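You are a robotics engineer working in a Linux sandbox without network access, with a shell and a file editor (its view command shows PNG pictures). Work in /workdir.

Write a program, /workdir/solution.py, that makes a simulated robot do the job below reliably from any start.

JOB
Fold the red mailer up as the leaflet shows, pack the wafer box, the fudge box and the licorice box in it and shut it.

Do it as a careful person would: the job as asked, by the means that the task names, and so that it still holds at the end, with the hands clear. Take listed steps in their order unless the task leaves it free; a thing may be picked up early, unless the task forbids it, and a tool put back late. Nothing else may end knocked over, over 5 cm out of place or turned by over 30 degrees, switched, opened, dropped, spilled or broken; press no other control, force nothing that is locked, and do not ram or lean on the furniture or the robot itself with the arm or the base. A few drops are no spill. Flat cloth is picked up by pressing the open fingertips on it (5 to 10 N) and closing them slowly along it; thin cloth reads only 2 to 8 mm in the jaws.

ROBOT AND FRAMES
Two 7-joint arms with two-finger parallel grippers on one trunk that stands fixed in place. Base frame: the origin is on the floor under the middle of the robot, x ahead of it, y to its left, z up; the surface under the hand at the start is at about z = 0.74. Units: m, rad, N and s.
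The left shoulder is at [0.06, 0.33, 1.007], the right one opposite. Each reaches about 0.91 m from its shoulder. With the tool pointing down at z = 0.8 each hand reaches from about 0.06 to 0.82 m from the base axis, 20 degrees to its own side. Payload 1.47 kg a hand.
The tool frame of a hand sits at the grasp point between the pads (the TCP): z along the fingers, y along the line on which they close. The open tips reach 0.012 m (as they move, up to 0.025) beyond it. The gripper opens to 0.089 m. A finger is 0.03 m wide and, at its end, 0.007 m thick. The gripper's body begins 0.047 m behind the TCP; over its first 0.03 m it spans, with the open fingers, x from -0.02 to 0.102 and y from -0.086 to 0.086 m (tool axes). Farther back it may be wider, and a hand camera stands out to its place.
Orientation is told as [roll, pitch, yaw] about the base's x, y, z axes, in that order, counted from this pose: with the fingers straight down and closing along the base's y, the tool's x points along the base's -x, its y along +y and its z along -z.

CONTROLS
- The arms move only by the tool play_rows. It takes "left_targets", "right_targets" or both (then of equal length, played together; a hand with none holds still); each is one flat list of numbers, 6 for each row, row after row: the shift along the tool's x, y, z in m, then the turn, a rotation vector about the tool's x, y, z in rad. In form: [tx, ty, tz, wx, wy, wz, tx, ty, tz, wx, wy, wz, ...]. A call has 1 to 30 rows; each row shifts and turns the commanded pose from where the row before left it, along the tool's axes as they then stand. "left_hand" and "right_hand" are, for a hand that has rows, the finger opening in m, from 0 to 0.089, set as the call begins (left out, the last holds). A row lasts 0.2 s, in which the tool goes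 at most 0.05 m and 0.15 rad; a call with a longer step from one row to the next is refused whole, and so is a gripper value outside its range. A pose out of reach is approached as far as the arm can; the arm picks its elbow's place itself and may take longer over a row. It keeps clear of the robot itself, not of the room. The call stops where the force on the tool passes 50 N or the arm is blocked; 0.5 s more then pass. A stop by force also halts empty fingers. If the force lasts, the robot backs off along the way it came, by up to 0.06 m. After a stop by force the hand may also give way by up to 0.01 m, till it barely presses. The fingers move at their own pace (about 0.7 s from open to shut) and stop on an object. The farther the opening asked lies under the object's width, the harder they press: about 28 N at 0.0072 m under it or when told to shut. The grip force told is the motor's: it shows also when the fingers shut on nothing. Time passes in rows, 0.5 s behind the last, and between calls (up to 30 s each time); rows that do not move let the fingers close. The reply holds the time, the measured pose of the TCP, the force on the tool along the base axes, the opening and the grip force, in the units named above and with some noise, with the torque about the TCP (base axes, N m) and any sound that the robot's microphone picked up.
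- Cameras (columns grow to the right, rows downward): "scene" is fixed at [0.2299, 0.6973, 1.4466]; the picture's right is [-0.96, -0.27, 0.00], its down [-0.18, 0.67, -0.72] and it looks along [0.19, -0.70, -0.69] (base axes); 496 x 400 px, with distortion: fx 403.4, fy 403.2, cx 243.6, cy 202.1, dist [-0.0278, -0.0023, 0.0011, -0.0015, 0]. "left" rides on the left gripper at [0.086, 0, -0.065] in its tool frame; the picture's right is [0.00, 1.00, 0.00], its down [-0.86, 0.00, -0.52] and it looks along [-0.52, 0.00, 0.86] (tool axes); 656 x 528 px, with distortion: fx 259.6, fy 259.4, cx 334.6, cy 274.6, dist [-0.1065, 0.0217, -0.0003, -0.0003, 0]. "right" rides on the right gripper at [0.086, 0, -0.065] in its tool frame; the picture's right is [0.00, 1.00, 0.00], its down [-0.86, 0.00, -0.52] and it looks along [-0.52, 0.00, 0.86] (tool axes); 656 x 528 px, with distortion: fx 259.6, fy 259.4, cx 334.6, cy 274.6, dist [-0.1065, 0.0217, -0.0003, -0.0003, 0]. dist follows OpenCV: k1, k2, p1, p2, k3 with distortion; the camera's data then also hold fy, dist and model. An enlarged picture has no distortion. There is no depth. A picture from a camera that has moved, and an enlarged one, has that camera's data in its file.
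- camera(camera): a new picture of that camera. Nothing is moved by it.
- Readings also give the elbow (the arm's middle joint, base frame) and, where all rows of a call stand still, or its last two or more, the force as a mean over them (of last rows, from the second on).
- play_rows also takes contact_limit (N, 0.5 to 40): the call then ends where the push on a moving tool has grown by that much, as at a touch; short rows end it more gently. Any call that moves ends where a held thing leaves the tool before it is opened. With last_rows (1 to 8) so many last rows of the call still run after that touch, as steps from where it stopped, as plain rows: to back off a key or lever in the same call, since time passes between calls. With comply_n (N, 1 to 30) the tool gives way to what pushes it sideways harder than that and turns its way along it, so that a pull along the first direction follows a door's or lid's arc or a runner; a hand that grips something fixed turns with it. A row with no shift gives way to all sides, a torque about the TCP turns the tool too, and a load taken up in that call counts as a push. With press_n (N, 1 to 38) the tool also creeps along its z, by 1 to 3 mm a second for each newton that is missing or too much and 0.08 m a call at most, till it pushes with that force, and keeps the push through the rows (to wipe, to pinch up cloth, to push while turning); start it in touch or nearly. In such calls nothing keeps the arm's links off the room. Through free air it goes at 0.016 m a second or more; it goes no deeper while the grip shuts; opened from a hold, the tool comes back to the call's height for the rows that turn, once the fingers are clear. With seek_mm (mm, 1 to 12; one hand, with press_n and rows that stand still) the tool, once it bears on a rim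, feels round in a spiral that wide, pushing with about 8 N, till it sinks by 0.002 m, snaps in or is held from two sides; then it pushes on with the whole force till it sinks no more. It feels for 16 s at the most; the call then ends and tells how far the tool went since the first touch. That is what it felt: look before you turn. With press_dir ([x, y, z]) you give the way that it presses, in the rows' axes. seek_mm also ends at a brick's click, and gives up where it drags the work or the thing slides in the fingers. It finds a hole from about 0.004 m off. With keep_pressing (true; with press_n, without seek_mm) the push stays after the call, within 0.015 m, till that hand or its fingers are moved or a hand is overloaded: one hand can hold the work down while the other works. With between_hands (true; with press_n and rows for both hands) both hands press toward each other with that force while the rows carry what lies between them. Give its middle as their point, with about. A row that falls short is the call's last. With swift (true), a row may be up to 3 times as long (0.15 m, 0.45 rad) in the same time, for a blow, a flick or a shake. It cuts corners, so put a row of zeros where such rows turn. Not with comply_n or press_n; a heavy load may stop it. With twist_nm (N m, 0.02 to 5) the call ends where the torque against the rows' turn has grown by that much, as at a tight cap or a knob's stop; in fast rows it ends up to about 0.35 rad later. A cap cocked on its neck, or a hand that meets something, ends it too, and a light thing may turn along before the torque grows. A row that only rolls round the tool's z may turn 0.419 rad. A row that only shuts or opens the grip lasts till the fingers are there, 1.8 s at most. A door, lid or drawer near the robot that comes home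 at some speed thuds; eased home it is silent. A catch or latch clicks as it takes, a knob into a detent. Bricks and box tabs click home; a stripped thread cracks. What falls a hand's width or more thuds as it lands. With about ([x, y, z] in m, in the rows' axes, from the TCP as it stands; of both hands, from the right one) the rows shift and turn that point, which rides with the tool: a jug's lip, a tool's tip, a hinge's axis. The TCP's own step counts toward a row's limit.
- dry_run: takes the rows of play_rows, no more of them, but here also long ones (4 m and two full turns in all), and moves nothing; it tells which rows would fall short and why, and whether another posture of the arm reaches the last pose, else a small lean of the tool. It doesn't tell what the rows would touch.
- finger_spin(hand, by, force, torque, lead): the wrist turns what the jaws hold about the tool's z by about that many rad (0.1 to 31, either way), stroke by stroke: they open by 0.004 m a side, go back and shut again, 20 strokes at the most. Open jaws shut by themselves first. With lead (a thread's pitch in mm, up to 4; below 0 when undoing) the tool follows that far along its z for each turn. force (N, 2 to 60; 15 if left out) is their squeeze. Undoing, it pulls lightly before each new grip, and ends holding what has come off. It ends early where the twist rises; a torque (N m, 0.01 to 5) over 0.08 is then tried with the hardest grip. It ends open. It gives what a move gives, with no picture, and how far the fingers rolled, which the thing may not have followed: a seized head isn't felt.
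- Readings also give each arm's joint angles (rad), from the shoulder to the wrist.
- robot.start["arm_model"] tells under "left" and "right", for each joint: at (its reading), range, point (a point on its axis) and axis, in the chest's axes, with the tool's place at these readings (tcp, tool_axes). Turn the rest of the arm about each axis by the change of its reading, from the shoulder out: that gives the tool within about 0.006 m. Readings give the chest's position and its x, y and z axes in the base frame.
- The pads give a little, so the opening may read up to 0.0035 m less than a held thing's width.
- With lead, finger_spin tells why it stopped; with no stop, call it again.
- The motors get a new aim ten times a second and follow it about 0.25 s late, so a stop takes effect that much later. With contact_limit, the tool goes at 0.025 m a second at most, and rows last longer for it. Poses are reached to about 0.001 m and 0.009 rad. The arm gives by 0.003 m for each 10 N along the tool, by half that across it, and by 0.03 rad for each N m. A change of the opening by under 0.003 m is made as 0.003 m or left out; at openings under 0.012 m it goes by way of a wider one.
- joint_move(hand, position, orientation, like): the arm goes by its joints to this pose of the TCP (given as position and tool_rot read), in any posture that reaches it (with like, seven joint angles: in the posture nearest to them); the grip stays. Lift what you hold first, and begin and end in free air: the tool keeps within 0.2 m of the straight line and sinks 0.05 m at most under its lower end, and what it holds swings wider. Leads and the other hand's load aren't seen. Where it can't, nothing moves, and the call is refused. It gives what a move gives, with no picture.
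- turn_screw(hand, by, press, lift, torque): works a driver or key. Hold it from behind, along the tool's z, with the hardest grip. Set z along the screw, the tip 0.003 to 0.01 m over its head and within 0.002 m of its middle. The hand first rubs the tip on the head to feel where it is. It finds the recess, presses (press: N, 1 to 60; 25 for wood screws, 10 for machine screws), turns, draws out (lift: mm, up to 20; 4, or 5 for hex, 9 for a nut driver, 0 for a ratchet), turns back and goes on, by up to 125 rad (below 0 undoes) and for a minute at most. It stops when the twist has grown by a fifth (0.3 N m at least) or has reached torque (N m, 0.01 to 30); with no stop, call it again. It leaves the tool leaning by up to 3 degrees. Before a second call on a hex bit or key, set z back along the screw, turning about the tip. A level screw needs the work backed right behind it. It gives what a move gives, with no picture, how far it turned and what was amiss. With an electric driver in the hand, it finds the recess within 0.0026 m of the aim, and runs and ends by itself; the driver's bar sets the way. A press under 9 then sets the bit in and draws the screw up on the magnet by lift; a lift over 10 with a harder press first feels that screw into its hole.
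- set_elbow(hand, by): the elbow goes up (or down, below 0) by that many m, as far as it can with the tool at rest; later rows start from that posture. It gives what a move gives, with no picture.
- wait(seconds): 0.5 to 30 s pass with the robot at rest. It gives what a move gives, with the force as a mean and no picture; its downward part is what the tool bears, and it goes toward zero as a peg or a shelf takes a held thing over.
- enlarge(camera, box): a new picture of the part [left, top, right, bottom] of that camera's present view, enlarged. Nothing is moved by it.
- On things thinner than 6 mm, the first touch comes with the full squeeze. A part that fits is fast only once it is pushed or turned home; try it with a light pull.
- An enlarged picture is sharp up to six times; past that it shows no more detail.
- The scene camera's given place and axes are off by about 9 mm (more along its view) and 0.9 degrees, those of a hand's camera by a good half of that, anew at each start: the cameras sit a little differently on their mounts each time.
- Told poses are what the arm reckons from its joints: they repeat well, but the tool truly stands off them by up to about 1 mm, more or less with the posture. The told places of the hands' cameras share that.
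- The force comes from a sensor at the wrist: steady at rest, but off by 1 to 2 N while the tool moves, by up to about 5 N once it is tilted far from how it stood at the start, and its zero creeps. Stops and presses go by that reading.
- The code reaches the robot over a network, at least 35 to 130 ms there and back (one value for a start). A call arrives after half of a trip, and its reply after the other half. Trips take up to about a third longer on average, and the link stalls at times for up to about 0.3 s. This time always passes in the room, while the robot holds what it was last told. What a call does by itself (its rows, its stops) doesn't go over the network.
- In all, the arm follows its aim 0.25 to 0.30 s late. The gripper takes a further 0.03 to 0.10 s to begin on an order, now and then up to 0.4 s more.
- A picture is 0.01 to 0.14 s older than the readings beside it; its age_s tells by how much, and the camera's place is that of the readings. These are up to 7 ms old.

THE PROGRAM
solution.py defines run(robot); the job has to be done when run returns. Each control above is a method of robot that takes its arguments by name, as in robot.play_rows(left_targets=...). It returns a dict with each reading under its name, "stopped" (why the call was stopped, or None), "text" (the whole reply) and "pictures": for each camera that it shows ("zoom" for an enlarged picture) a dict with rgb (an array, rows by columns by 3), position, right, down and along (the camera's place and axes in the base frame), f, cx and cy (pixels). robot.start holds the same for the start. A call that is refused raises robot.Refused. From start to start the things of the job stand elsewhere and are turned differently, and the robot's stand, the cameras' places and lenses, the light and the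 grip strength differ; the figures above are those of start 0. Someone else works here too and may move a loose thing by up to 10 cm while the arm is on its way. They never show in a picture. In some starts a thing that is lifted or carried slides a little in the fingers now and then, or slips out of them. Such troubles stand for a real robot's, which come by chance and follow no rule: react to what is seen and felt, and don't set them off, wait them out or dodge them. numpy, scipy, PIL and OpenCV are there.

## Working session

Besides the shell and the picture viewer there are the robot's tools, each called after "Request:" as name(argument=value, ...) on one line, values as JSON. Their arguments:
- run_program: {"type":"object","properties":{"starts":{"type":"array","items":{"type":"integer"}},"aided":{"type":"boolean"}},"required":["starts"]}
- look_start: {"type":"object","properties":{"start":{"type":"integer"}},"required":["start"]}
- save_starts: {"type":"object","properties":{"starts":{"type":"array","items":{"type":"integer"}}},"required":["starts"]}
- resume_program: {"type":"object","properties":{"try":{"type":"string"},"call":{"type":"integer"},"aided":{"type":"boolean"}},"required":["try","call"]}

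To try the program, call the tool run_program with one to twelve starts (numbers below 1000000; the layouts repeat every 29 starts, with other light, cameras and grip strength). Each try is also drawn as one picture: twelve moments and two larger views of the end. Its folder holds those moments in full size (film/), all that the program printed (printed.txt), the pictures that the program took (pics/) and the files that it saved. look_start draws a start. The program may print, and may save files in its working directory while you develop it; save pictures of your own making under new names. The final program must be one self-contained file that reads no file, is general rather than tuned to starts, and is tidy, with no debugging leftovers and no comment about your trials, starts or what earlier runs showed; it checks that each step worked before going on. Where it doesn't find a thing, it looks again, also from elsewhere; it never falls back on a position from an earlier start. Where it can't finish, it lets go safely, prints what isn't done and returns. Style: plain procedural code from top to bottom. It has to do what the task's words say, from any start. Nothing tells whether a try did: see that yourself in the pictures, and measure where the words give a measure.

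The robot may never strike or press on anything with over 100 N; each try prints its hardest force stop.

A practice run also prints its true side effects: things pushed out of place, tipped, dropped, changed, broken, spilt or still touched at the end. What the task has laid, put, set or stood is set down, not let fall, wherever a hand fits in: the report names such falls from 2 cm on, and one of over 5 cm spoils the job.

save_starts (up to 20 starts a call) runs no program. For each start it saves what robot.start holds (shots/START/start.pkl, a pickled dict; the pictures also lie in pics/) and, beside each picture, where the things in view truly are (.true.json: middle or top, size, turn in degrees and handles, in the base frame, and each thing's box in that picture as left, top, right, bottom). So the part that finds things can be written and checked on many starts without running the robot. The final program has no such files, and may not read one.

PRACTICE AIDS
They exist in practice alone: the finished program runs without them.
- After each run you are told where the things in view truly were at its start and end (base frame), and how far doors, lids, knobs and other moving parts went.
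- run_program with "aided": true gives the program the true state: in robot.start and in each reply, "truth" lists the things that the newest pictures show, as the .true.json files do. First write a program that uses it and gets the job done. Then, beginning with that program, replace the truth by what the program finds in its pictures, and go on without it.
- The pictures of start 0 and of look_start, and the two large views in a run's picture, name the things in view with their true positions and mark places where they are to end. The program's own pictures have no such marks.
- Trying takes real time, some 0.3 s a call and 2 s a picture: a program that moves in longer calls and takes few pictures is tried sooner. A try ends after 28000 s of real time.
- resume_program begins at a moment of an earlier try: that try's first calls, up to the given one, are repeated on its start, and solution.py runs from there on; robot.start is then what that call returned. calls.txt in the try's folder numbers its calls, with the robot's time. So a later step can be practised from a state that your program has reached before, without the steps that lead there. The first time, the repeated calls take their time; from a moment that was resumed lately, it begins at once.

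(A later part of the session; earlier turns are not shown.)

```bash
cd /workdir && cat src/c_steps.py
```

```text
# ---------------------------------------------------------------- sliding the mailer

def room(place, x_low, x_high, reach):
    """How far the mailer at `place` stays inside its limits and off the boxes and the board round them."""
    gaps = [place[0] - x_low, x_high - place[0]]
    for box in S['boxes'].values():
        u, v, _ = turn(z=-place[2]) @ [box[0] - place[0], box[1] - place[1], 0]
        for low, high in (((-53, -230), (53, 0)), ((-15, -reach), (15, 0)), ((-114, -137), (214, 0))):
            gaps.append(np.hypot(*(np.clip((u, v), low, high) - (u, v))) - 80)
    return min(gaps)


def slide_to(best, x_low, x_high, reach=230):
    """Slide the mailer, under the left hand's spread fingers, to a free place near best = (x, y, yaw)."""
    x_high = max(x_high, x_low + 20)
    places = [np.array([x, y, yaw]) for x in np.linspace(x_low + 10, x_high - 10, 7) for y in range(140, 300, 10) for yaw in range(-15, 11, 5)]
    goal = min(places, key=lambda place: np.linalg.norm((place - best) / (40, 40, 10)) + max(0, 9 - room(place, x_low, x_high, reach)))

    def way():
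        """The fingers slip a little, and turn the mailer only while it slides, so a turn makes a detour."""
        miss = goal - S['place']
        miss = miss / max(1, np.hypot(*miss[:2]) / 110, abs(miss[2]) / 30)
        shift = turn(z=-S['place'][2]) @ [miss[0], miss[1], 0] * (1.1 + 5 / max(5, np.hypot(*miss[:2])))
        detour = np.clip(2.5 * abs(miss[2]) - np.hypot(*miss[:2]) / 3, 0, 50)
        return [np.array([shift[0], shift[1], 1.1 * miss[2]]) * part + [0, detour * sin(180 * part), 0] for part in np.linspace(0, 1, 7)[1:]]
    for tries in range(8):
        miss, spare = goal - S['place'], tries or 6
        if np.hypot(*miss[:2]) < 23 + 2 * spare and abs(miss[2]) < 5 + spare / 2 and room(S['place'], x_low, x_high, reach) > -spare:
            withdraw(LEFT)
            return
        on_table = S['place'][0] - 190 * sin(S['place'][2]) > S['table'][0] + 55
        pin(LEFT, 0, 190 if on_table else 60, aim(90), spread=74, newtons=20, then=way())
        start, places = shifted(LEFT), way()
        move(LEFT, [carried(place, start) for place in places], step=7, press_n=20)
        note('slid', LEFT)
        S['place'] = S['place'] + 0.88 * turn(z=S['place'][2]) @ places[-1]
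        rise(LEFT)
        look(LEFT)
    raise RuntimeError('the mailer would not slide to the working place')


# ---------------------------------------------------------------- folding

def peel(hand, edge, facing, radius, push, start, top):
    """Lift a panel off the table by its free edge: push against the edge and go up round the crease.

    `edge` is the point in the flat blank, `facing` the edge's direction, `radius` its distance from the
    crease and `start` the crease's present angle. True if the edge still bears on the finger at `top`.
    """
    outward, back, rotation = turn(z=facing)[:, 0], turn(z=90 * round(facing / 90))[:, 0], turn(z=facing) @ aim(0, -2)
    at = lambda out, z, a=0: tip_at(*[*edge, z + radius * sin(a)] + out * outward - radius * (1 - cos(a)) * back, rotation, edge=1)
    start = np.clip(start, 0, top - 10)
    move(hand, [at(8, 40), at(6, 8)])
    touch(hand, at(6, -6), 2)
    floor = tip_now(hand, 1)[2] - min(8, radius * sin(start))
    move(hand, [at(6, floor + 0.8, start)])
    if touch(hand, at(-10, floor + 0.8, start), 3, step=1):
        out = (to_mailer(measured(hand))[0] - at(0, 0, start)[0]) @ outward + 0.5
        move(hand, [at(out + 0.5, floor + 0.8, start), at(out, floor - 2, start)])
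        arc = [to_world(at(out, floor - 2, start + (top - start) * part ** 1.3)) for part in np.linspace(0, 1, top // 2 - 1)]
        for rows in (arc[:1] * 13 + arc[:17], arc[17:]):
            if rows:
                play(hand, rows, press_n=push, press_dir=[float(x) for x in rotation.T @ -outward])
                S['target'][hand] = rows[-1]
            if force(hand) @ outward < 1.2:
                break
        note('peel out %.1f floor %.1f' % (out, floor), hand)
        S['target'][hand] = measured(hand)
    return force(hand) @ outward > 1.2


def lift_edge(hand, edge, facing, radius, push, crease, top):
    """Peel a panel till it stays off the table, then once more with the fingers well under its edge."""
    outward = turn(z=facing)[:, 0]
    for _ in range(8):
        start = S['fold'][crease]
        ajar = radius * sin(start) > 4.5
        if peel(hand, edge, facing, radius, push, start, top if ajar else 34) and ajar:
            return
        move(hand, [shifted(hand, *20 * outward), raised(shifted(hand, *35 * outward), 90)], slack=40)
        S['target'][hand] = measured(hand)
        look(hand, crease)
    raise RuntimeError(f'the {crease} panel did not come off the table')


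def fold_front_wall():
    near, far = S['table']
    slide_to((490, 170, 0), near + 135, min(far - 285, 560))
    pin(LEFT, 15, -20, aim(180, 10, 35), newtons=28, brace=-10)
    over = [edge_at(180, 51.5 + 48 * cos(a) + 1.5 * sin(a), 68, 1.5 + 48 * sin(a) - 1.5 * cos(a), (a - 90) / 2)
            for a in range(90, 154, 7)]
    approach(RIGHT, [edge_at(180, 120, 20, z, -2) for z in (40, 0)] + over)
    lift_edge(RIGHT, (-114, -20), 180, 62.5, 13, 'front', 54)
    move(RIGHT, [shifted(RIGHT, du=20, dz=4)], step=5, slack=40)
    note('front up', RIGHT)
    keep_up(LEFT)
    S['target'][RIGHT] = measured(RIGHT)
    move(RIGHT, over)
    note('front over', RIGHT)
    wait(15)
    move(RIGHT, over[::-1] + [edge_at(180, 72, 68, 52, 0), edge_at(180, 82, 68, 120, 0)])
    S['fold'].update({'front': 87, 'left front ear': -15, 'right front ear': -15})


def start_back_wall():
    """Raise the back wall by the rear edge of a lid wing; farther out, the lid's crease would give first."""
    at = lambda a, under, lean: tip_at(53 + 144 * cos(a), 115, 144 * sin(a) - under, aim(19, 0, lean), edge=1)
    up = [at(42, 8, 0), at(52, 9, 5), at(62, 10, 12), at(74, 12, 15), at(86, 12, 15)]
    near, far = S['table']
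    slide_to((490, 170, 0), near + 60, min(far - 285, 510), reach=267 if far > 760 else 230)
    pin(RIGHT, 0, 45, aim(0, -8, -20))
    approach(LEFT, [at(0, -40, 0), at(0, 0, 0)] + up)
    lift_edge(LEFT, (195.7, 115), 19, 144, 9, 'back', 34)
    move(LEFT, up, step=10, slack=40)
    note('back up', LEFT)
    wait(3)
    move(LEFT, [shifted(LEFT, du=15, dv=50), shifted(LEFT, du=15, dv=110, dz=40)], slack=40)
    S['fold']['back'] = 35


def fold_back_wall():
    """Swing the half raised lid over by its end, then press the back wall well past upright."""
    def by_end(a):
        radius = 219 - np.interp(a, [90, 140], [0, 25])
        return edge_at(0, 51.5 + radius * cos(a), -45, radius * sin(a) - np.interp(a, [90, 140], [20, 0]), np.interp(a, [40, 80], [-10, -1]))
    on_lid = lambda r, a: edge_at(0, 51.5 + r * cos(a) + 1.5 * sin(a), -45, 1.5 + r * sin(a) - 1.5 * cos(a), 22)
    over = [on_lid(190, 135), on_lid(140, 134), on_lid(75, 138), on_lid(75, 149)]
    pin(RIGHT, 0, -195, aim(90, 0, -10), spread=50)
    swing = [by_end(a) for a in np.linspace(S['fold']['back'] - 9, 135, 14)]
    approach(LEFT, swing + over)
    move(LEFT, swing, step=12)
    note('back 135', LEFT)
    move(LEFT, over, step=12)
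    note('back over', LEFT)
    wait(15)
    move(LEFT, [on_lid(80, 130), on_lid(190, 125), on_lid(260, 120)], step=20)
    S['fold'].update({'back': 86, 'left back ear': -8, 'right back ear': -8})


def slide_for_sides():
    near, far = S['table']
    slide_to((500, 170, 0), max(near + 60, 455), min(far - 175, 530), reach=267)


def pin_floor(hand):
    pin(hand, 0, 48 * SIDE[hand], aim(8 * SIDE[hand], -6, 8 * SIDE[hand]))


def fold_ear(hand, end):
    """Take the wall (end: 1 back, -1 front) between the fingers from the side, so that one folds its ear in."""
    sg = SIDE[hand]

    def at(inward, v, width, dz=0):
        rotation = aim(90 * sg, 0, sg * np.interp(v, [90, 122], [62, 56])) @ turn(z=10 * sg if end > 0 else 0)
        return tip_at(end * (53.5 - inward + width / 2), sg * v, 38 + dz, rotation, width, 1)
    push = [at(10, 120, 46), at(26, 108, 46), at(33, 90, 46), at(33, 83, 46)]
    approach(hand, [at(-25, 165, 46, 25), at(-25, 122, 46)] + push + [at(10.5, 64, 10)], grip=46)
    move(hand, [at(-25, 122, 46)])
    move(hand, push, step=8)
    for width, v in ((33, 72), (25, 66), (17, 64), (10, 64)):
        move(hand, [at(width + 0.5, v, width)] * 2, grip=width)
    wait(3)
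    note('ear', hand)
    move(hand, [at(26, 72, 32), at(32, 85, 32), at(32, 110, 32), at(32, 165, 32, 25), at(32, 200, 32, 60)], step=12, grip=32)
    S['fold'][f"{hand} {'back' if end > 0 else 'front'} ear"] = 96


def fold_ears(hand):
    ears = {f'{hand} back ear': 1, f'{hand} front ear': -1}
    slide_for_sides()
    pin_floor(OTHER[hand])
    for name, end in ears.items():
        if S['fold'][name] < 70:
            fold_ear(hand, end)
    move(hand, [tip_at(0, 200 * SIDE[hand], 100, aim(90 * SIDE[hand], 0, 56 * SIDE[hand]))])
    look(hand, *ears)


def raise_side(hand):
    """Peel the side flap up by its tab, which creases the inner wall, then swing the outer wall up."""
    sg = SIDE[hand]
    at = lambda v, z, lean, u=0: edge_at(90 * sg, v, -sg * u, z, lean)
    under = [at(200, 49, 2), at(184, 48, 2), at(166, 44, 2), at(186, 42, 30, -8), at(184, 40, 60, -8)]
    up = [at(93.4 + 102 * cos(a), 1.5 + 102 * sin(a), 62, -16) for a in range(30, 106, 15)]
    away = [at(100, 135, 62, -16), at(215, 150, 62, -16), at(240, 200, 25, -16)]
    if hand == LEFT:
        slide_for_sides()
    pin_floor(OTHER[hand])
    approach(hand, [at(233, 40, -2), at(233, 0, -2)] + under + up + away)
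    lift_edge(hand, (0, 227 * sg), 90 * sg, 64, 14, f'{hand} inner', 40)
    move(hand, under, step=8, slack=40)
    move(hand, up, step=14, slack=40)
    note('side up', hand)
    wait(3)
    move(hand, away, slack=40)
    S['fold'].update({f'{hand} outer': 48, f'{hand} top': 8, f'{hand} inner': 32})


def roll_side(hand):
    """Take the raised side between the fingers, fold its inner wall down and press the tab home."""
    sg = SIDE[hand]

    def at(v, z, width):
        rotation = aim(180, -np.interp(z, [35, 56], [38, 42]))
        return tip_at(np.interp(z, [35, 56], [17, 5]), sg * (v + width / 2), z, rotation, width)
    stages = [(54, [(185, 90), (100, 104), (66, 104), (52, 92), (48, 76), (48, 56)]), (44, [(52, 42)]),
              (30, [(66, 34)]), (18, [(78, 31)] * 2), (9, [(85.5, 30)] * 4)]
    approach(hand, [at(190, 150, 54)] + [at(v, z, width) for width, way in stages for v, z in way], grip=54)
    for width, way in stages:
        move(hand, [at(v, z, width) for v, z in way], step=10, grip=width)
    clicked = S['clicks'] = 0
    for z in range(24, -16, -2):
        move(hand, [at(85.5, z, 9)], slack=45)
        clicked += S['clicks'] > 0
        if clicked > 3 or force(hand)[2] > 42:
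            break
    note('rolled z%d %s' % (z, clicked), hand)
    if not clicked:
        raise RuntimeError(f'the {hand} tab did not click home')
    S['locked'].add(hand)
    S['fold'].update({f'{hand} {name}': 90 for name in ('outer', 'top', 'inner', 'front ear', 'back ear')})


def roll_sides():
    """Roll the right side in while the left hand holds the floor, then the left one while the right hand holds its wall."""
    pin_floor(LEFT)
    roll_side(RIGHT)
    move(RIGHT, [shifted(RIGHT, dz=5)] * 3, grip=3, slack=45)
    withdraw(LEFT)
    roll_side(LEFT)
    for hand in (LEFT, RIGHT):
        S['target'][hand] = measured(hand)
        set_grip(hand, 24)
        move(hand, [shifted(hand, du=-40, dz=70)], slack=40)
        withdraw(hand)


def pin_rim(hand):
    sg = SIDE[hand]
    pin(hand, -22, 103.4 * sg, aim(-90 * sg, 0, 15 * sg), spread=34, z=60, newtons=24)


def fold_wing(hand):
    """Take the upright lid between the fingers from the side, so that one folds its wing in."""
    sg = SIDE[hand]
    at = lambda inward, v, width, dz=0: tip_at(52.5 - inward + width / 2, sg * v, 132 + dz, aim(90 * sg, 0, 64 * sg), width, 1)
    push = [at(10, 118, 50), at(30, 102, 50), at(37, 82, 50), at(37, 75, 50)]
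    pin_rim(OTHER[hand])
    approach(hand, [at(-25, 175, 50, 25), at(-25, 120, 50)] + push + [at(10.5, 56, 10)], grip=50)
    move(hand, [at(-25, 160, 50), at(-25, 120, 50)])
    move(hand, push, step=8)
    for width, v in ((35, 64), (25, 58), (17, 56), (10, 56)):
        move(hand, [at(width + 0.5, v, width)] * 2, grip=width)
    wait(3)
    note('wing', hand)
    move(hand, [at(26, 64, 32), at(32, 77, 32), at(32, 102, 32), at(32, 170, 32, 25), at(32, 200, 32, 40)], step=12, grip=32)
    S['fold'][f'{hand} wing'] = 96


def fold_tuck():
    """Take the tuck flap from the side and roll it a little past square; it has to keep some spring to hold the lid."""
    at = lambda a, v: tip_at(52 - 34 * sin(a), v, 164.6 + 34 * cos(a), turn(y=-a) @ aim(-90, 0, 73), 10)
    roll = [at(a, 54) for a in np.linspace(0, 106, 8)]
    pin_rim(RIGHT)
    approach(LEFT, [at(0, 130)] + roll + [at(50, 130)], grip=40)
    move(LEFT, roll[:1], step=15)
    set_grip(LEFT, 6)
    move(LEFT, roll)
    note('tuck', LEFT)
    move(LEFT, [at(75, 54), at(52, 54)])
    set_grip(LEFT, 30)
    move(LEFT, [at(52, 130), at(52, 170)])
    S['fold']['tuck'] = 50


def shut_lid(hand):
    """Lead the lid down with its corner between the fingers, one holding the tuck flap in, then press it home."""
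    sg = SIDE[hand]

    def inset(lid, lean, width):
        along, normal = np.array([sin(lid), -cos(lid)]), np.array([cos(lid), sin(lid)])
        flap = np.array([cos(lid + 116), sin(lid + 116)])
        return (1.5 + flap @ (width * np.array([cos(lean), sin(lean)]) - 1.5 * normal)) / (flap @ along)

    def at(lid, lean, width, back=None, dz=0):
        back = inset(lid, lean, width) if back is None else back
        u = 51.5 - (100 - back) * sin(lid) + 1.5 * cos(lid) - width / 2 * cos(lean)
        z = 64.6 + (100 - back) * cos(lid) + 1.5 * sin(lid) - width / 2 * sin(lean)
        return tip_at(u, 15 * sg, z + dz, aim(-90 * sg, -lean), width)
    lead = [at(lid, max(0, lid - 32), 42) for lid in (0, 10, 20, 32, 45, 55, 60, 64, 68)]
    enter = [at(70, 18, 42, inset(68, 36, 42)), at(72, 0, 42, inset(68, 36, 42))]
    lower = [at(74, 0, 58, 36), at(76, 0, 58, 34), at(78, 0, 58, 32), at(84, 0, 58, 30)]
    pin_rim(OTHER[hand])
    approach(hand, [at(-3, 0, 48, dz=90)] + lead + enter + lower, grip=48)
    move(hand, [at(-3, 0, 48, dz=60)])
    move(hand, [at(-3, 0, 48, dz=20), at(-2, 0, 48)], step=8)
    move(hand, lead + enter, step=6, grip=42)
    note('entered', hand)
    move(hand, lower, step=6, grip=58)
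    for lid in range(88, 100, 2):
        move(hand, [at(lid, 0, 58, 28)])
        if force(hand)[2] > 10:
            break
    note('pressed', hand)
    wait(10)
    move(hand, [shifted(hand, dz=80)])
    S['fold'].update({'lid': 91, 'tuck': 89})


# ---------------------------------------------------------------- packing

def pick(name):
    """Take a box across its width, looking again from close by till it lies where the hand is sent."""
    _, width, height = BOXES[name]['size']

    def over(dz, side):
        x, y, z, yaw = S['boxes'][name]
        return to_mailer(carried((x, y, yaw + side), tip_at(0, 0, z + height / 2 - 10 + dz, aim(0, -18), width)))
    for _ in range(4):
        before = S['boxes'][name]
        side = max((0, 180), key=lambda side: best_posture(RIGHT, [to_world(over(dz, side)) for dz in (130, 0)])[1])
        rise(RIGHT, 170)
        swing_to(RIGHT, [over(130, side), over(0, side)])
        shots = [take(RIGHT)]
        see_box(shots, name)
        side += 180 * round((before[3] - S['boxes'][name][3]) / 180)
        if np.linalg.norm((S['boxes'][name] - before)[:2]) < 25 and abs(wrap(S['boxes'][name][3] - before[3], 180)) < 15:
            before = S['boxes'][name]
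            move(RIGHT, [over(45, side)], grip=width + 22)
            see_box(shots + [take(RIGHT)], name)
            side += 180 * round((before[3] - S['boxes'][name][3]) / 180)
            if np.linalg.norm((S['boxes'][name] - before)[:2]) < 10:
                break
    else:
        raise RuntimeError(f'the {name} box did not keep still')
    move(RIGHT, [over(30, side)])
    move(RIGHT, [over(0, side)], step=8)
    set_grip(RIGHT, width - 3, 6)
    S['taken from'] = to_world(over(0, side))
    move(RIGHT, [over(110, side)])
    note('picked ' + name, RIGHT)


def see_box(shots, name):
    box = find_box(shots, name)
    if box is None:
        raise RuntimeError(f'the {name} box was not seen')
    S['boxes'][name] = box


def pack(name):
    box = BOXES[name]
    _, width, height = box['size']
    if name not in S['boxes']:
        see_box(look(), name)
    pick(name)
    u, v, floor = box['spot']
    rotation = turn(0, -18 if box['yaw'] else 0) @ turn(z=box['yaw']) @ aim(0, -18)
    at = lambda du, dv, z: tip_at(u + du, v + dv, z, rotation, width)
    low = floor + height - 10
    way = [at(-35, -230 - v, 125), at(-35, 0, 120), at(-12, 0, 88), at(0, 0, 60), at(0, 0, low + 12)]
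    swing_to(RIGHT, way)
    look(RIGHT)
    move(RIGHT, way[1:2])
    move(RIGHT, way[2:], step=12)
    touch(RIGHT, at(0, 0, low - 4), 2, step=1)
    note('down ' + name, RIGHT)
    move(RIGHT, [shifted(RIGHT, dz=1)] * 3, grip=width + 6)
    S['taken from'] = None
    move(RIGHT, way[3:0:-1], step=15)
    shot, spot = take(RIGHT), to_world(([u, v, floor + height / 2], DOWN))[0]
    mask = box_mask(shot, name, np.array([*spot, S['place'][2] + box['yaw']]))
    note('seen %.2f' % np.mean(box_votes(shot, name)[1][mask]))
    if np.mean(box_votes(shot, name)[1][mask]) > 0.15:
        S['packed'].add(name)
    move(RIGHT, way[:1])


# ---------------------------------------------------------------- the job

def clear_hands():
    """Put back a box that is still held, let go of the mailer and park both hands."""
    if S['taken from'] is not None:
        above = raised(to_mailer(S['taken from']), 150)
        rise(RIGHT)
        swing_to(RIGHT, [above, to_mailer(S['taken from'])])
        touch(RIGHT, to_mailer(S['taken from']), 3, step=5)
        S['taken from'] = None
        set_grip(RIGHT, opening(RIGHT) + 15)
    for hand in sorted(SIDE, key=lambda hand: -measured(hand)[0][2]):
        S['target'][hand] = measured(hand)
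        if S['reading'][hand + '_gripper_force'] > 3 and 3 < opening(hand) < 70:
            set_grip(hand, opening(hand) + 14)
        withdraw(hand)


def carry_out(action, arguments, angles):
    """Do a step and look at what came of it, again if need be. `angles`: the least that its creases must keep."""
    for _ in range(4):
        try:
            action(*arguments)
            finished = True
        except RuntimeError as trouble:
            print(f'Trying again: {trouble}.')
            finished = False
        clear_hands()
        shots = look(None, *angles)
        if action is pack and arguments[0] not in S['packed']:
            see_box(shots, *arguments)
        elif finished and all(S['fold'][name] >= least for name, least in angles.items()):
            return
    raise RuntimeError('four tries were not enough')


def begin(robot):
    start = robot.start
    S.update(robot=robot, reading=start, arm_model=start['arm_model'], chest=np.array(start['chest position']) * 1000 - TABLE,
             fold=dict.fromkeys(PANELS, 0.0), place=np.zeros(3), mount={camera: np.zeros(6) for camera in CAMERAS},
             clicks=0, locked=set(), packed=set())
    S['target'], S['taken from'] = {hand: measured(hand) for hand in SIDE}, None


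STEPS = [('fold up the front wall', fold_front_wall, (), {'front': 76}),
         ('lift the back wall', start_back_wall, (), {'back': 18}),
         ('fold up the back wall', fold_back_wall, (), {'back': 76}),
         *[(f'fold in the {hand} ears', fold_ears, (hand,), {f'{hand} back ear': 70, f'{hand} front ear': 70}) for hand in (RIGHT, LEFT)],
         *[(f'raise the {hand} side', raise_side, (hand,), {f'{hand} outer': 28}) for hand in (LEFT, RIGHT)],
         ('roll the sides in', roll_sides, (), {'left outer': 78, 'right outer': 78}),
         *[(f'pack the {name} box', pack, (name,), {}) for name in BOXES],
         ('fold the right wing', fold_wing, (RIGHT,), {'right wing': 75}),
         ('fold the tuck flap', fold_tuck, (), {'tuck': 30}),
         ('fold the left wing', fold_wing, (LEFT,), {'left wing': 75}),
         ('shut the lid', shut_lid, (LEFT,), {'lid': 80})]
```

```bash
cd /workdir && cat src/b_model.py src/b_vision.py src/b_world.py
```

```text
# ---------------------------------------------------------------- the mailer's shape

def panels():
    """name: (parent, point on the crease, crease direction, outline in the flat blank)."""
    whole = lambda half: half + [(u, -v) for u, v in half[::-1]]
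    table = {'floor': (None, (0, 0), (0, 1), whole([(-51.5, 93.4), (51.5, 93.4)])),
             'front': ('floor', (-51.5, 0), (0, 1), whole([(-51.5, 89.9), (-114, 89.9)])),
             'back': ('floor', (51.5, 0), (0, -1), whole([(51.5, 89.9), (114.6, 89.9)])),
             'lid': ('back', (114.6, 0), (0, -1), whole([(114.6, 82.1), (214.5, 82.1)])),
             'tuck': ('lid', (214.5, 0), (0, -1), whole([(214.5, 77), (254, 77), (265, 71), (270.5, 59)]))}
    ear = [(55, 89.9), (55, 134), (58, 137), (96, 137), (110.5, 112), (112, 89.9)]
    for hand, sg in SIDE.items():
        for name, parent, crease, outline in (
                ('back ear', 'back', 89.9, ear),
                ('front ear', 'front', 89.9, [(-u, v) for u, v in ear]),
                ('wing', 'lid', 82.1, [(115.5, 82.1), (122.5, 100), (138, 120), (160.5, 136), (188.5, 136), (207, 82.1)]),
                ('outer', 'floor', 93.4, [(-53, 93.4), (53, 93.4), (53, 156.4), (-53, 156.4)]),
                ('top', f'{hand} outer', 156.4, [(-48.8, 156.4), (48.8, 156.4), (48.8, 163.2), (-48.8, 163.2)]),
                ('inner', f'{hand} top', 163.2, [(-48.8, 163.2), (48.8, 163.2), (45.5, 223.8), (-45.5, 223.8)])):
            table[f'{hand} {name}'] = parent, (0, sg * crease), (sg, 0), [(u, sg * v) for u, v in outline]
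    return table


def rim_points(outline):
    """Every 5 mm round a panel: the point on both faces, one a little farther on, and the panel's middle."""
    corners, points = np.array(outline, float), []
    for start, end in zip(corners, np.roll(corners, -1, 0)):
        length = np.linalg.norm(end - start)
        for distance in np.arange(2.5, length - 1, 5):
            here, ahead = (start + (end - start) * d / length for d in (distance, distance + 1))
            points += [[*here, -1.5], [*here, 1.5], [*ahead, 0], [*corners.mean(0), 0]]
    return np.array(points)


def face_points(outline):
    grid = [(u, v) for u in range(-110, 280, 20) for v in range(-220, 221, 20)]
    return np.array([[u, v, 0] for u, v in grid if cv2.pointPolygonTest(np.float32(outline), (u, v), False) > 0])


PANELS = panels()
FACE = {name: face_points(panel[3]) for name, panel in PANELS.items()}
CORNERS = {name: np.array([[u, v, z] for u, v in panel[3] for z in (-1.5, 1.5)]) for name, panel in PANELS.items()}
RIM = {name: rim_points(panel[3]) for name, panel in PANELS.items()}


def panel_frames(fold):
    frames = {None: (np.eye(3), np.array([0, 0, 1.5]))}
    for name, (parent, point, axis, _) in PANELS.items():
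        rotation, origin = frames[parent]
        bend, point = turn(*fold[name] * np.array(axis)), np.array([*point, 0])
        frames[name] = rotation @ bend, origin + rotation @ (point - bend @ point)
    return frames


def panel_outlines(fold):
    frames = panel_frames(fold)
    return {name: np.array(PANELS[name][3]) @ frames[name][0][:, :2].T + frames[name][1] for name in PANELS}


# ---------------------------------------------------------------- pictures

def prepare(camera, picture):
    """An undistorted picture with its camera, and which of its pixels are red card and which are wood."""
    lens = np.array([[picture['f'], 0, picture['cx']], [0, picture.get('fy', picture['f']), picture['cy']], [0, 0, 1]])
    rgb = cv2.undistort(np.ascontiguousarray(picture['rgb']), lens, np.array(picture.get('dist', np.zeros(5)), float))
    rgb = cv2.GaussianBlur(rgb.astype(np.float32), (0, 0), 0.8)
    red, green, blue = rgb.transpose(2, 0, 1)
    redness, yellowness = (red - green) / (red + green + 12), (green - blue) / (green + blue + 12)
    card = (redness > 0.29) & (yellowness < 0.22)
    wood = (redness > 0.03) & (redness < 0.25) & (yellowness > 0.1) & (red > 45)
    bare = cv2.morphologyEx(wood.astype(np.uint8), cv2.MORPH_OPEN, np.ones((5, 5)))
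    return dict(camera=camera, lens=lens, rgb=rgb, card=card, wood=wood, contrast=red - 1.6 * green, vote=card - 1.5 * bare,
                position=np.array(picture['position']) * 1000 - TABLE,
                axes=np.array([picture['right'], picture['down'], picture['along']]))


def take(camera):
    return prepare(camera, S['robot'].camera(camera=camera)['pictures'][camera])


def project(shot, points, mount=None):
    """Pixels of world points. `mount` is how the camera sits off its told place: shift and turn."""
    mount = S['mount'][shot['camera']] if mount is None else mount
    seen = ((points - shot['position']) @ shot['axes'].T - mount[:3]) @ turn(*mount[3:])
    return np.clip((seen / np.maximum(seen[..., 2:], 5)) @ shot['lens'][:2].T, -8000, 8000)


def pixel_values(image, pixels):
    flat = pixels.reshape(-1, 2)
    columns, rows = np.round(flat).astype(int).T
    inside = (columns >= 0) & (rows >= 0) & (columns < image.shape[1]) & (rows < image.shape[0])
    values = np.zeros((len(flat),) + image.shape[2:], image.dtype)
    values[inside] = image[rows[inside], columns[inside]]
    return values.reshape(pixels.shape[:-1] + image.shape[2:])


def on_panels(points, place, fold):
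    """World positions of points that are given per panel, in the flat blank."""
    frames = panel_frames(fold)
    local = np.concatenate([part @ frames[name][0].T + frames[name][1] for name, part in points.items()])
    return local @ turn(z=place[2]).T + [place[0], place[1], 0]


def silhouette(shot, place, fold):
    mask = np.zeros(shot['card'].shape, np.uint8)
    corners = project(shot, on_panels(CORNERS, place, fold))
    for panel in np.split(corners, np.cumsum([len(part) for part in CORNERS.values()])[:-1]):
        cv2.fillConvexPoly(mask, cv2.convexHull((16 * panel).astype(np.int32)), 1, shift=4)
    return mask


def outline_matches(shot, place, fold, radius):
    """Model points on the mailer's silhouette, with the picture's edge found across from each."""
    points = on_panels(RIM, place, fold).reshape(-1, 4, 3)
    pixels, sight = project(shot, points), shot['position'] - points[:, 0]
    facing = np.sum((points[:, 1] - points[:, 0]) * sight, 1) / np.linalg.norm(sight, axis=1) / 3
    along = pixels[:, 2] - (pixels[:, 0] + pixels[:, 1]) / 2
    normal = along[:, ::-1] * [1, -1] / np.maximum(np.linalg.norm(along, axis=1, keepdims=True), 1e-6)
    normal *= np.where(np.sum(normal * ((pixels[:, 0] + pixels[:, 1]) / 2 - pixels[:, 3]), 1) < 0, -1, 1)[:, None]
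    face = (np.sum(normal * (pixels[:, 1] - pixels[:, 0]), 1) > 0).astype(int)
    point = pixels[np.arange(len(face)), face]
    mask = silhouette(shot, place, fold)
    free = pixel_values(mask, point + 1.5 * normal) + pixel_values(mask, point + 4 * normal) == 0
    index = np.flatnonzero(free & (np.abs(facing) > 0.2))
    if not len(index):
        return index, np.zeros((0, 2)), np.zeros((0, 2))
    point, normal = point[index], normal[index]
    steps = np.arange(-radius - 2, radius + 2.5, 0.5)
    line = (point[:, None] + steps[:, None] * normal[:, None]).astype(np.float32)
    profile = cv2.remap(shot['contrast'], line, None, cv2.INTER_LINEAR)
    fall = (profile[:, :-4] - profile[:, 4:]) * pixel_values(shot['card'], line[:, 2:-2] - 2.5 * normal[:, None])
    fall = fall * pixel_values(shot['wood'], line[:, 2:-2] + 3 * normal[:, None])
    peak = np.argmax(fall[:, 2:-2] * (1 - 0.3 * np.abs(steps[4:-4]) / radius), 1) + 2
    near = peak[:, None] + np.arange(-2, 3)
    weight = np.maximum(np.take_along_axis(profile[:, :-4] - profile[:, 4:], near, 1), 1e-3) ** 2
    offset = np.sum(weight * steps[near + 2], 1) / weight.sum(1)
    good = fall[np.arange(len(peak)), peak] > 12
    return (4 * index + face[index])[good], normal[good], (point + offset[:, None] * normal)[good]


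def refine(shots, place, fold, slack, cameras=()):
    """Fit the place, the creases in `slack` (name: leeway) and the named cameras' mounts to the outline.

    Gives the place, the folds and, for each picture, how many points of the outline fit it to a pixel.
    """
    def unpack(x):
        mounts = dict(S['mount'], **dict(zip(cameras, x[3 + len(slack):].reshape(-1, 6))))
        return x[:3], dict(fold, **dict(zip(slack, x[3:]))), mounts

    def misses(x):
        place, fold, mounts = unpack(x)
        points = on_panels(RIM, place, fold)
        return [np.sum(normal * (project(shot, points[index], mounts[shot['camera']]) - edge), 1)
                for shot, (index, normal, edge) in zip(shots, matches)]
    prior = np.concatenate([place, [fold[name] for name in slack], np.zeros(6 * len(cameras))])
    leeway = np.concatenate([[2, 2, 0.8], list(slack.values()), np.tile([8, 8, 10, 0.7, 0.7, 0.7], len(cameras))])
    x = np.concatenate([prior[:3 + len(slack)]] + [S['mount'][camera] for camera in cameras])
    for radius in (14, 14, 14, 8, 8, 5, 3, 3):
        place, bent, S['mount'] = unpack(x)
        matches = [outline_matches(shot, place, bent, radius) for shot in shots]
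        for _ in range(2):
            miss = np.concatenate(misses(x))
            jacobian = np.stack([(np.concatenate(misses(x + 0.05 * unit)) - miss) / 0.05 for unit in np.eye(len(x))], 1)
            weight, spread = 0.1 / (1 + (4 * miss / radius) ** 2), np.maximum(leeway, 1.5 * np.abs(x - prior))
            information = jacobian.T @ (weight[:, None] * jacobian) + np.diag(spread ** -2.0)
            x = x - np.linalg.solve(information, jacobian.T @ (weight * miss) + (x - prior) / spread ** 2)
    place, bent, S['mount'] = unpack(x)
    return place, bent, [np.sum(np.abs(miss) < 1) for miss in misses(x)]


def agreement(shots, place, fold):
    """How well a shape explains the pictures: the red that it covers counts for it and the wood against it."""
    return sum(np.sum(silhouette(shot, place, fold) * shot['vote']) / max(shot['card'].sum(), 3000) for shot in shots)


def search(shots, fold, xs, ys, yaws):
    """The place on this grid at which the most of the mailer falls on red and the least on wood."""
    spots = np.array([[x, y, 0] for x in xs for y in ys])
    scores = [sum(pixel_values(shot['vote'], project(shot, spots[:, None] + on_panels(FACE, (0, 0, yaw), fold))).sum(1)
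                  for shot in shots) for yaw in yaws]
    k, spot = np.unravel_index(np.argmax(scores), np.shape(scores))
    return np.array([*spots[spot, :2], yaws[k]])


def fit_mailer(shots, place, creases):
    """Place and folds that fit the pictures, from this place on; the named creases may have changed a lot."""
    fold = dict(S['fold'])
    slack = {name: 5 for name, outline in panel_outlines(fold).items() if outline[:, 2].max() > 4}
    if creases:
        place = refine(shots, place, fold, slack)[0]
    for name in creases:
        fold[name] = max([fold[name], *range(0, 124, 4)],
                         key=lambda a: agreement(shots, place, dict(fold, **{name: a})) - 1e-4 * abs(a - S['fold'][name]))
    return refine(shots, place, fold, dict(slack, **dict.fromkeys(creases, 12)))


def locate(shots, creases):
    """Take the mailer's place and folds from these pictures. False if they do not show it well."""
    fits = [fit_mailer(shots, S['place'], creases)]
    x, y, yaw = S['place']
    guess = search(shots, S['fold'], x + np.arange(-143, 144, 13), y + np.arange(-143, 144, 13), yaw + np.arange(-40, 41, 5))
    if np.linalg.norm((guess - fits[0][0]) / (10, 10, 4)) > 1:
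        fits.append(fit_mailer(shots, guess, creases))
    scores = [agreement(shots, place, fold) + sum(fitting) / 3000 for place, fold, fitting in fits]
    place, fold, fitting = fits[int(scores[-1] > scores[0] + 0.03)]
    votes = np.concatenate([shot['vote'][silhouette(shot, place, fold) > 0] for shot in shots])
    S['debug'] = len(fits), np.round(scores, 2).tolist(), int(sum(fitting)), round(float(np.sum(votes < 0) / (np.sum(votes > 0) + 1)), 2)
    if sum(fitting) < 80 or np.sum(votes < 0) > 0.2 * np.sum(votes > 0):
        return False
    S['place'], S['fold'] = place, fold
    return True


# ---------------------------------------------------------------- the boxes and the table

BOXES = {'licorice': dict(size=(60, 40, 18), tint=(-0.56, 0.2), spot=(8, -29, 3), yaw=0),
         'fudge': dict(size=(70, 44, 20), tint=(-0.08, 0.8), spot=(8, 29, 3), yaw=0),
         'wafer': dict(size=(95, 44, 18), tint=(-0.52, -0.63), spot=(0, 0, 25), yaw=90)}


def from_above(shot, image, xs, ys, z=0):
    """The image laid out on a level plane: a row for each y and a column for each x."""
    return pixel_values(image, project(shot, np.stack(np.broadcast_arrays(xs, ys[:, None], z), -1)))


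def box_votes(shot, name):
    """Where a picture has this box's own colour, and how much each pixel is like the box rather than what it lies on."""
    logs = np.log(shot['rgb'] + 6)
    tints = logs[..., :2] - logs[..., 1:]
    tints = tints - np.median(tints[shot['wood']], axis=0)
    off = lambda tint: np.linalg.norm(tints - tint, axis=2)
    own, white, table, board = off(BOXES[name]['tint']), off((-0.16, -0.32)), off((0, 0)), off((-0.03, 0.18))
    likeness = np.clip((np.minimum(table, board) - np.minimum(own, white + (shot['rgb'][..., 0] < 60))) / 0.1 + 0.3, -0.3, 1)
    return (own < 0.35) & ~shot['card'], np.where(shot['card'], -0.3, likeness)


def box_mask(shot, name, box):
    corners = np.array([[u, v, z] for u in (-0.5, 0.5) for v in (-0.5, 0.5) for z in (-0.5, 0.5)]) * BOXES[name]['size']
    outline = cv2.convexHull((16 * project(shot, corners @ turn(z=box[3]).T + box[:3])).astype(np.int32))
    return cv2.fillConvexPoly(np.zeros(shot['card'].shape, np.uint8), outline, 1, shift=4) > 0


def find_box(shots, name):
    """Middle and yaw of a box that lies on the board or the table, or None if the pictures do not show it."""
    votes = [box_votes(shot, name) for shot in shots]
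    xs, ys = np.arange(S['table'][0], 950, 4), np.arange(-560, 500, 4)
    seen = [cv2.blur(from_above(shot, own.astype(np.float32), xs, ys, 22), (11, 11)) for shot, (own, _) in zip(shots, votes)]
    row, column = np.unravel_index(np.argmax(sum(seen)), seen[0].shape)
    views = [(shot, likeness) for shot, (_, likeness), share in zip(shots, votes, seen) if share[row, column] > 0.15]
    if not views:
        return None
    score = lambda box: sum(likeness[box_mask(shot, name, box)].sum() for shot, likeness in views)
    fits = []
    for height in np.array([9, 0]) + BOXES[name]['size'][2] / 2:
        starts = [np.array([xs[column] + dx, ys[row] + dy, height, yaw]) for yaw in range(0, 180, 15) for dx in (-9, 0, 9) for dy in (-9, 0, 9)]
        box = max(starts, key=score)
        for step in (6, 6, 4, 4, 2, 2, 2, 1, 1, 1, 0.5, 0.5):
            for way in np.eye(4)[[0, 1, 3]]:
                box = max((box, box + step * way, box - step * way), key=score)
        fits.append(box)
    box = fits[int(score(fits[1]) > 1.03 * score(fits[0]))]
    return box if score(box) > 0.3 * sum(box_mask(shot, name, box).sum() for shot, _ in views) else None


def table_limits(shots):
    """The x of the table's near edge, and of the nearest thing that stands behind the mailer."""
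    xs, ys = np.arange(60, 1000, 3), np.arange(-300, 500, 6)
    contrast, blocked = np.zeros(len(xs)), 0
    for shot in shots:
        colours, wood = from_above(shot, shot['rgb'], xs, ys), from_above(shot, shot['wood'], xs, ys)
        change = np.linalg.norm(np.roll(np.log(colours + 6), -2, 1) - np.roll(np.log(colours + 6), 2, 1), axis=2)
        mailer = from_above(shot, silhouette(shot, S['place'], S['fold']), xs, ys) > 0
        usable = np.roll(wood, -2, 1) & np.roll((colours[..., 0] > 0) & ~mailer, 6, 1)
        contrast += np.tanh([3 * np.median(change[rows, k]) if rows.sum() > 25 else 0 for k, rows in enumerate(usable.T)]) ** 2
        blocked = blocked + np.where(wood | mailer, -1, colours[..., 0] > 45)
    blocked = cv2.erode((blocked > 0).astype(np.uint8), np.ones((5, 5)))[(ys > 60) & (ys < 340)].any(0)
    behind = xs[blocked & (xs > S['place'][0] + 100)]
    return xs[np.argmax(contrast * (xs < S['place'][0] - 40))], np.min(behind, initial=1000) - 6


# ---------------------------------------------------------------- looking

def look(hand=None, *creases):
    """See where the mailer lies and how the named creases stand, with every camera that has a view."""
    shots = [take(camera) for camera in CAMERAS if camera in ('scene', hand) or measured(camera)[0][2] > 230]
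    S['held at'] = {side: measured(side)[0] for side in SIDE}
    if not locate(shots, creases):
        raise RuntimeError('the mailer was lost from sight')
    return shots


def ear_angle(shot, name):
    """The angle of an ear that is folded in: its top edge shows as a striped line on red. Else that of one that is not."""
    card = shot['card'].astype(np.uint8)
    stripe = cv2.dilate(cv2.morphologyEx(card, cv2.MORPH_BLACKHAT, np.ones((11, 11))), np.ones((3, 3)))
    edge = {name: np.linspace([*PANELS[name][3][4], 0], [*PANELS[name][3][5], 0], 12)}
    edge[name] = np.concatenate([edge[name], np.linspace([*PANELS[name][3][3], 0], [*PANELS[name][3][4], 0], 12)])
    shares = {angle: pixel_values(stripe, project(shot, on_panels(edge, S['place'], dict(S['fold'], **{name: angle})))).mean()
              for angle in range(60, 125, 3)}
    S['debug'] = max(shares.values())
    return max(shares, key=shares.get) if max(shares.values()) > 0.45 else -10


def viewpoint(yaw, tilt, distance):
    """The hand's pose (world frame) in which its camera looks at the flat mailer, tilted toward `yaw`."""
    rotation = turn(z=yaw) @ aim(0, 31 - tilt)
    return to_world(([60, 0, 0], DOWN))[0] - rotation @ (distance * np.array([-0.52, 0, 0.86]) + [86, 0, -65]), rotation


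def survey():
    """Find the flat mailer, look at it from all sides to learn how the cameras sit, and find the other things."""
    shots = [prepare(camera, picture) for camera, picture in S['robot'].start['pictures'].items()]
    for _ in range(4):
        place = search(shots, S['fold'], np.arange(200, 800, 20), np.arange(-200, 450, 20), np.arange(-180, 180, 8))
        S['mount'] = {camera: np.zeros(6) for camera in CAMERAS}
        S['place'], _, fitting = refine(shots, place, S['fold'], {}, CAMERAS)
        views = []
        for hand in (LEFT, RIGHT) if sum(fitting) > 200 else ():
            withdraw(OTHER[hand])
            poses = [viewpoint(SIDE[hand] * yaw, tilt, distance) for yaw, tilt, distance in (
                (20, 25, 310), (-90, 25, 330), (180, 35, 280), (90, 30, 300), (-40, 45, 390), (-80, 45, 390))]
            for pose in [pose for pose in poses if best_posture(hand, [pose])[1] > 0.2][:4]:
                swing_to(hand, [to_mailer(pose)])
                views.append(take(hand))
        withdraw(RIGHT)
        withdraw(LEFT)
        shots = [take(camera) for camera in CAMERAS]
        S['place'], _, fitting = refine(views + shots, S['place'], S['fold'], {}, CAMERAS)
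        if views and min(fitting) > 60:
            S['table'] = table_limits(views + shots)
            boxes = {name: find_box(views[-2:] + shots, name) for name in BOXES}
            S['boxes'] = {name: box for name, box in boxes.items() if box is not None}
            return
    raise RuntimeError('the flat mailer was not found')
```

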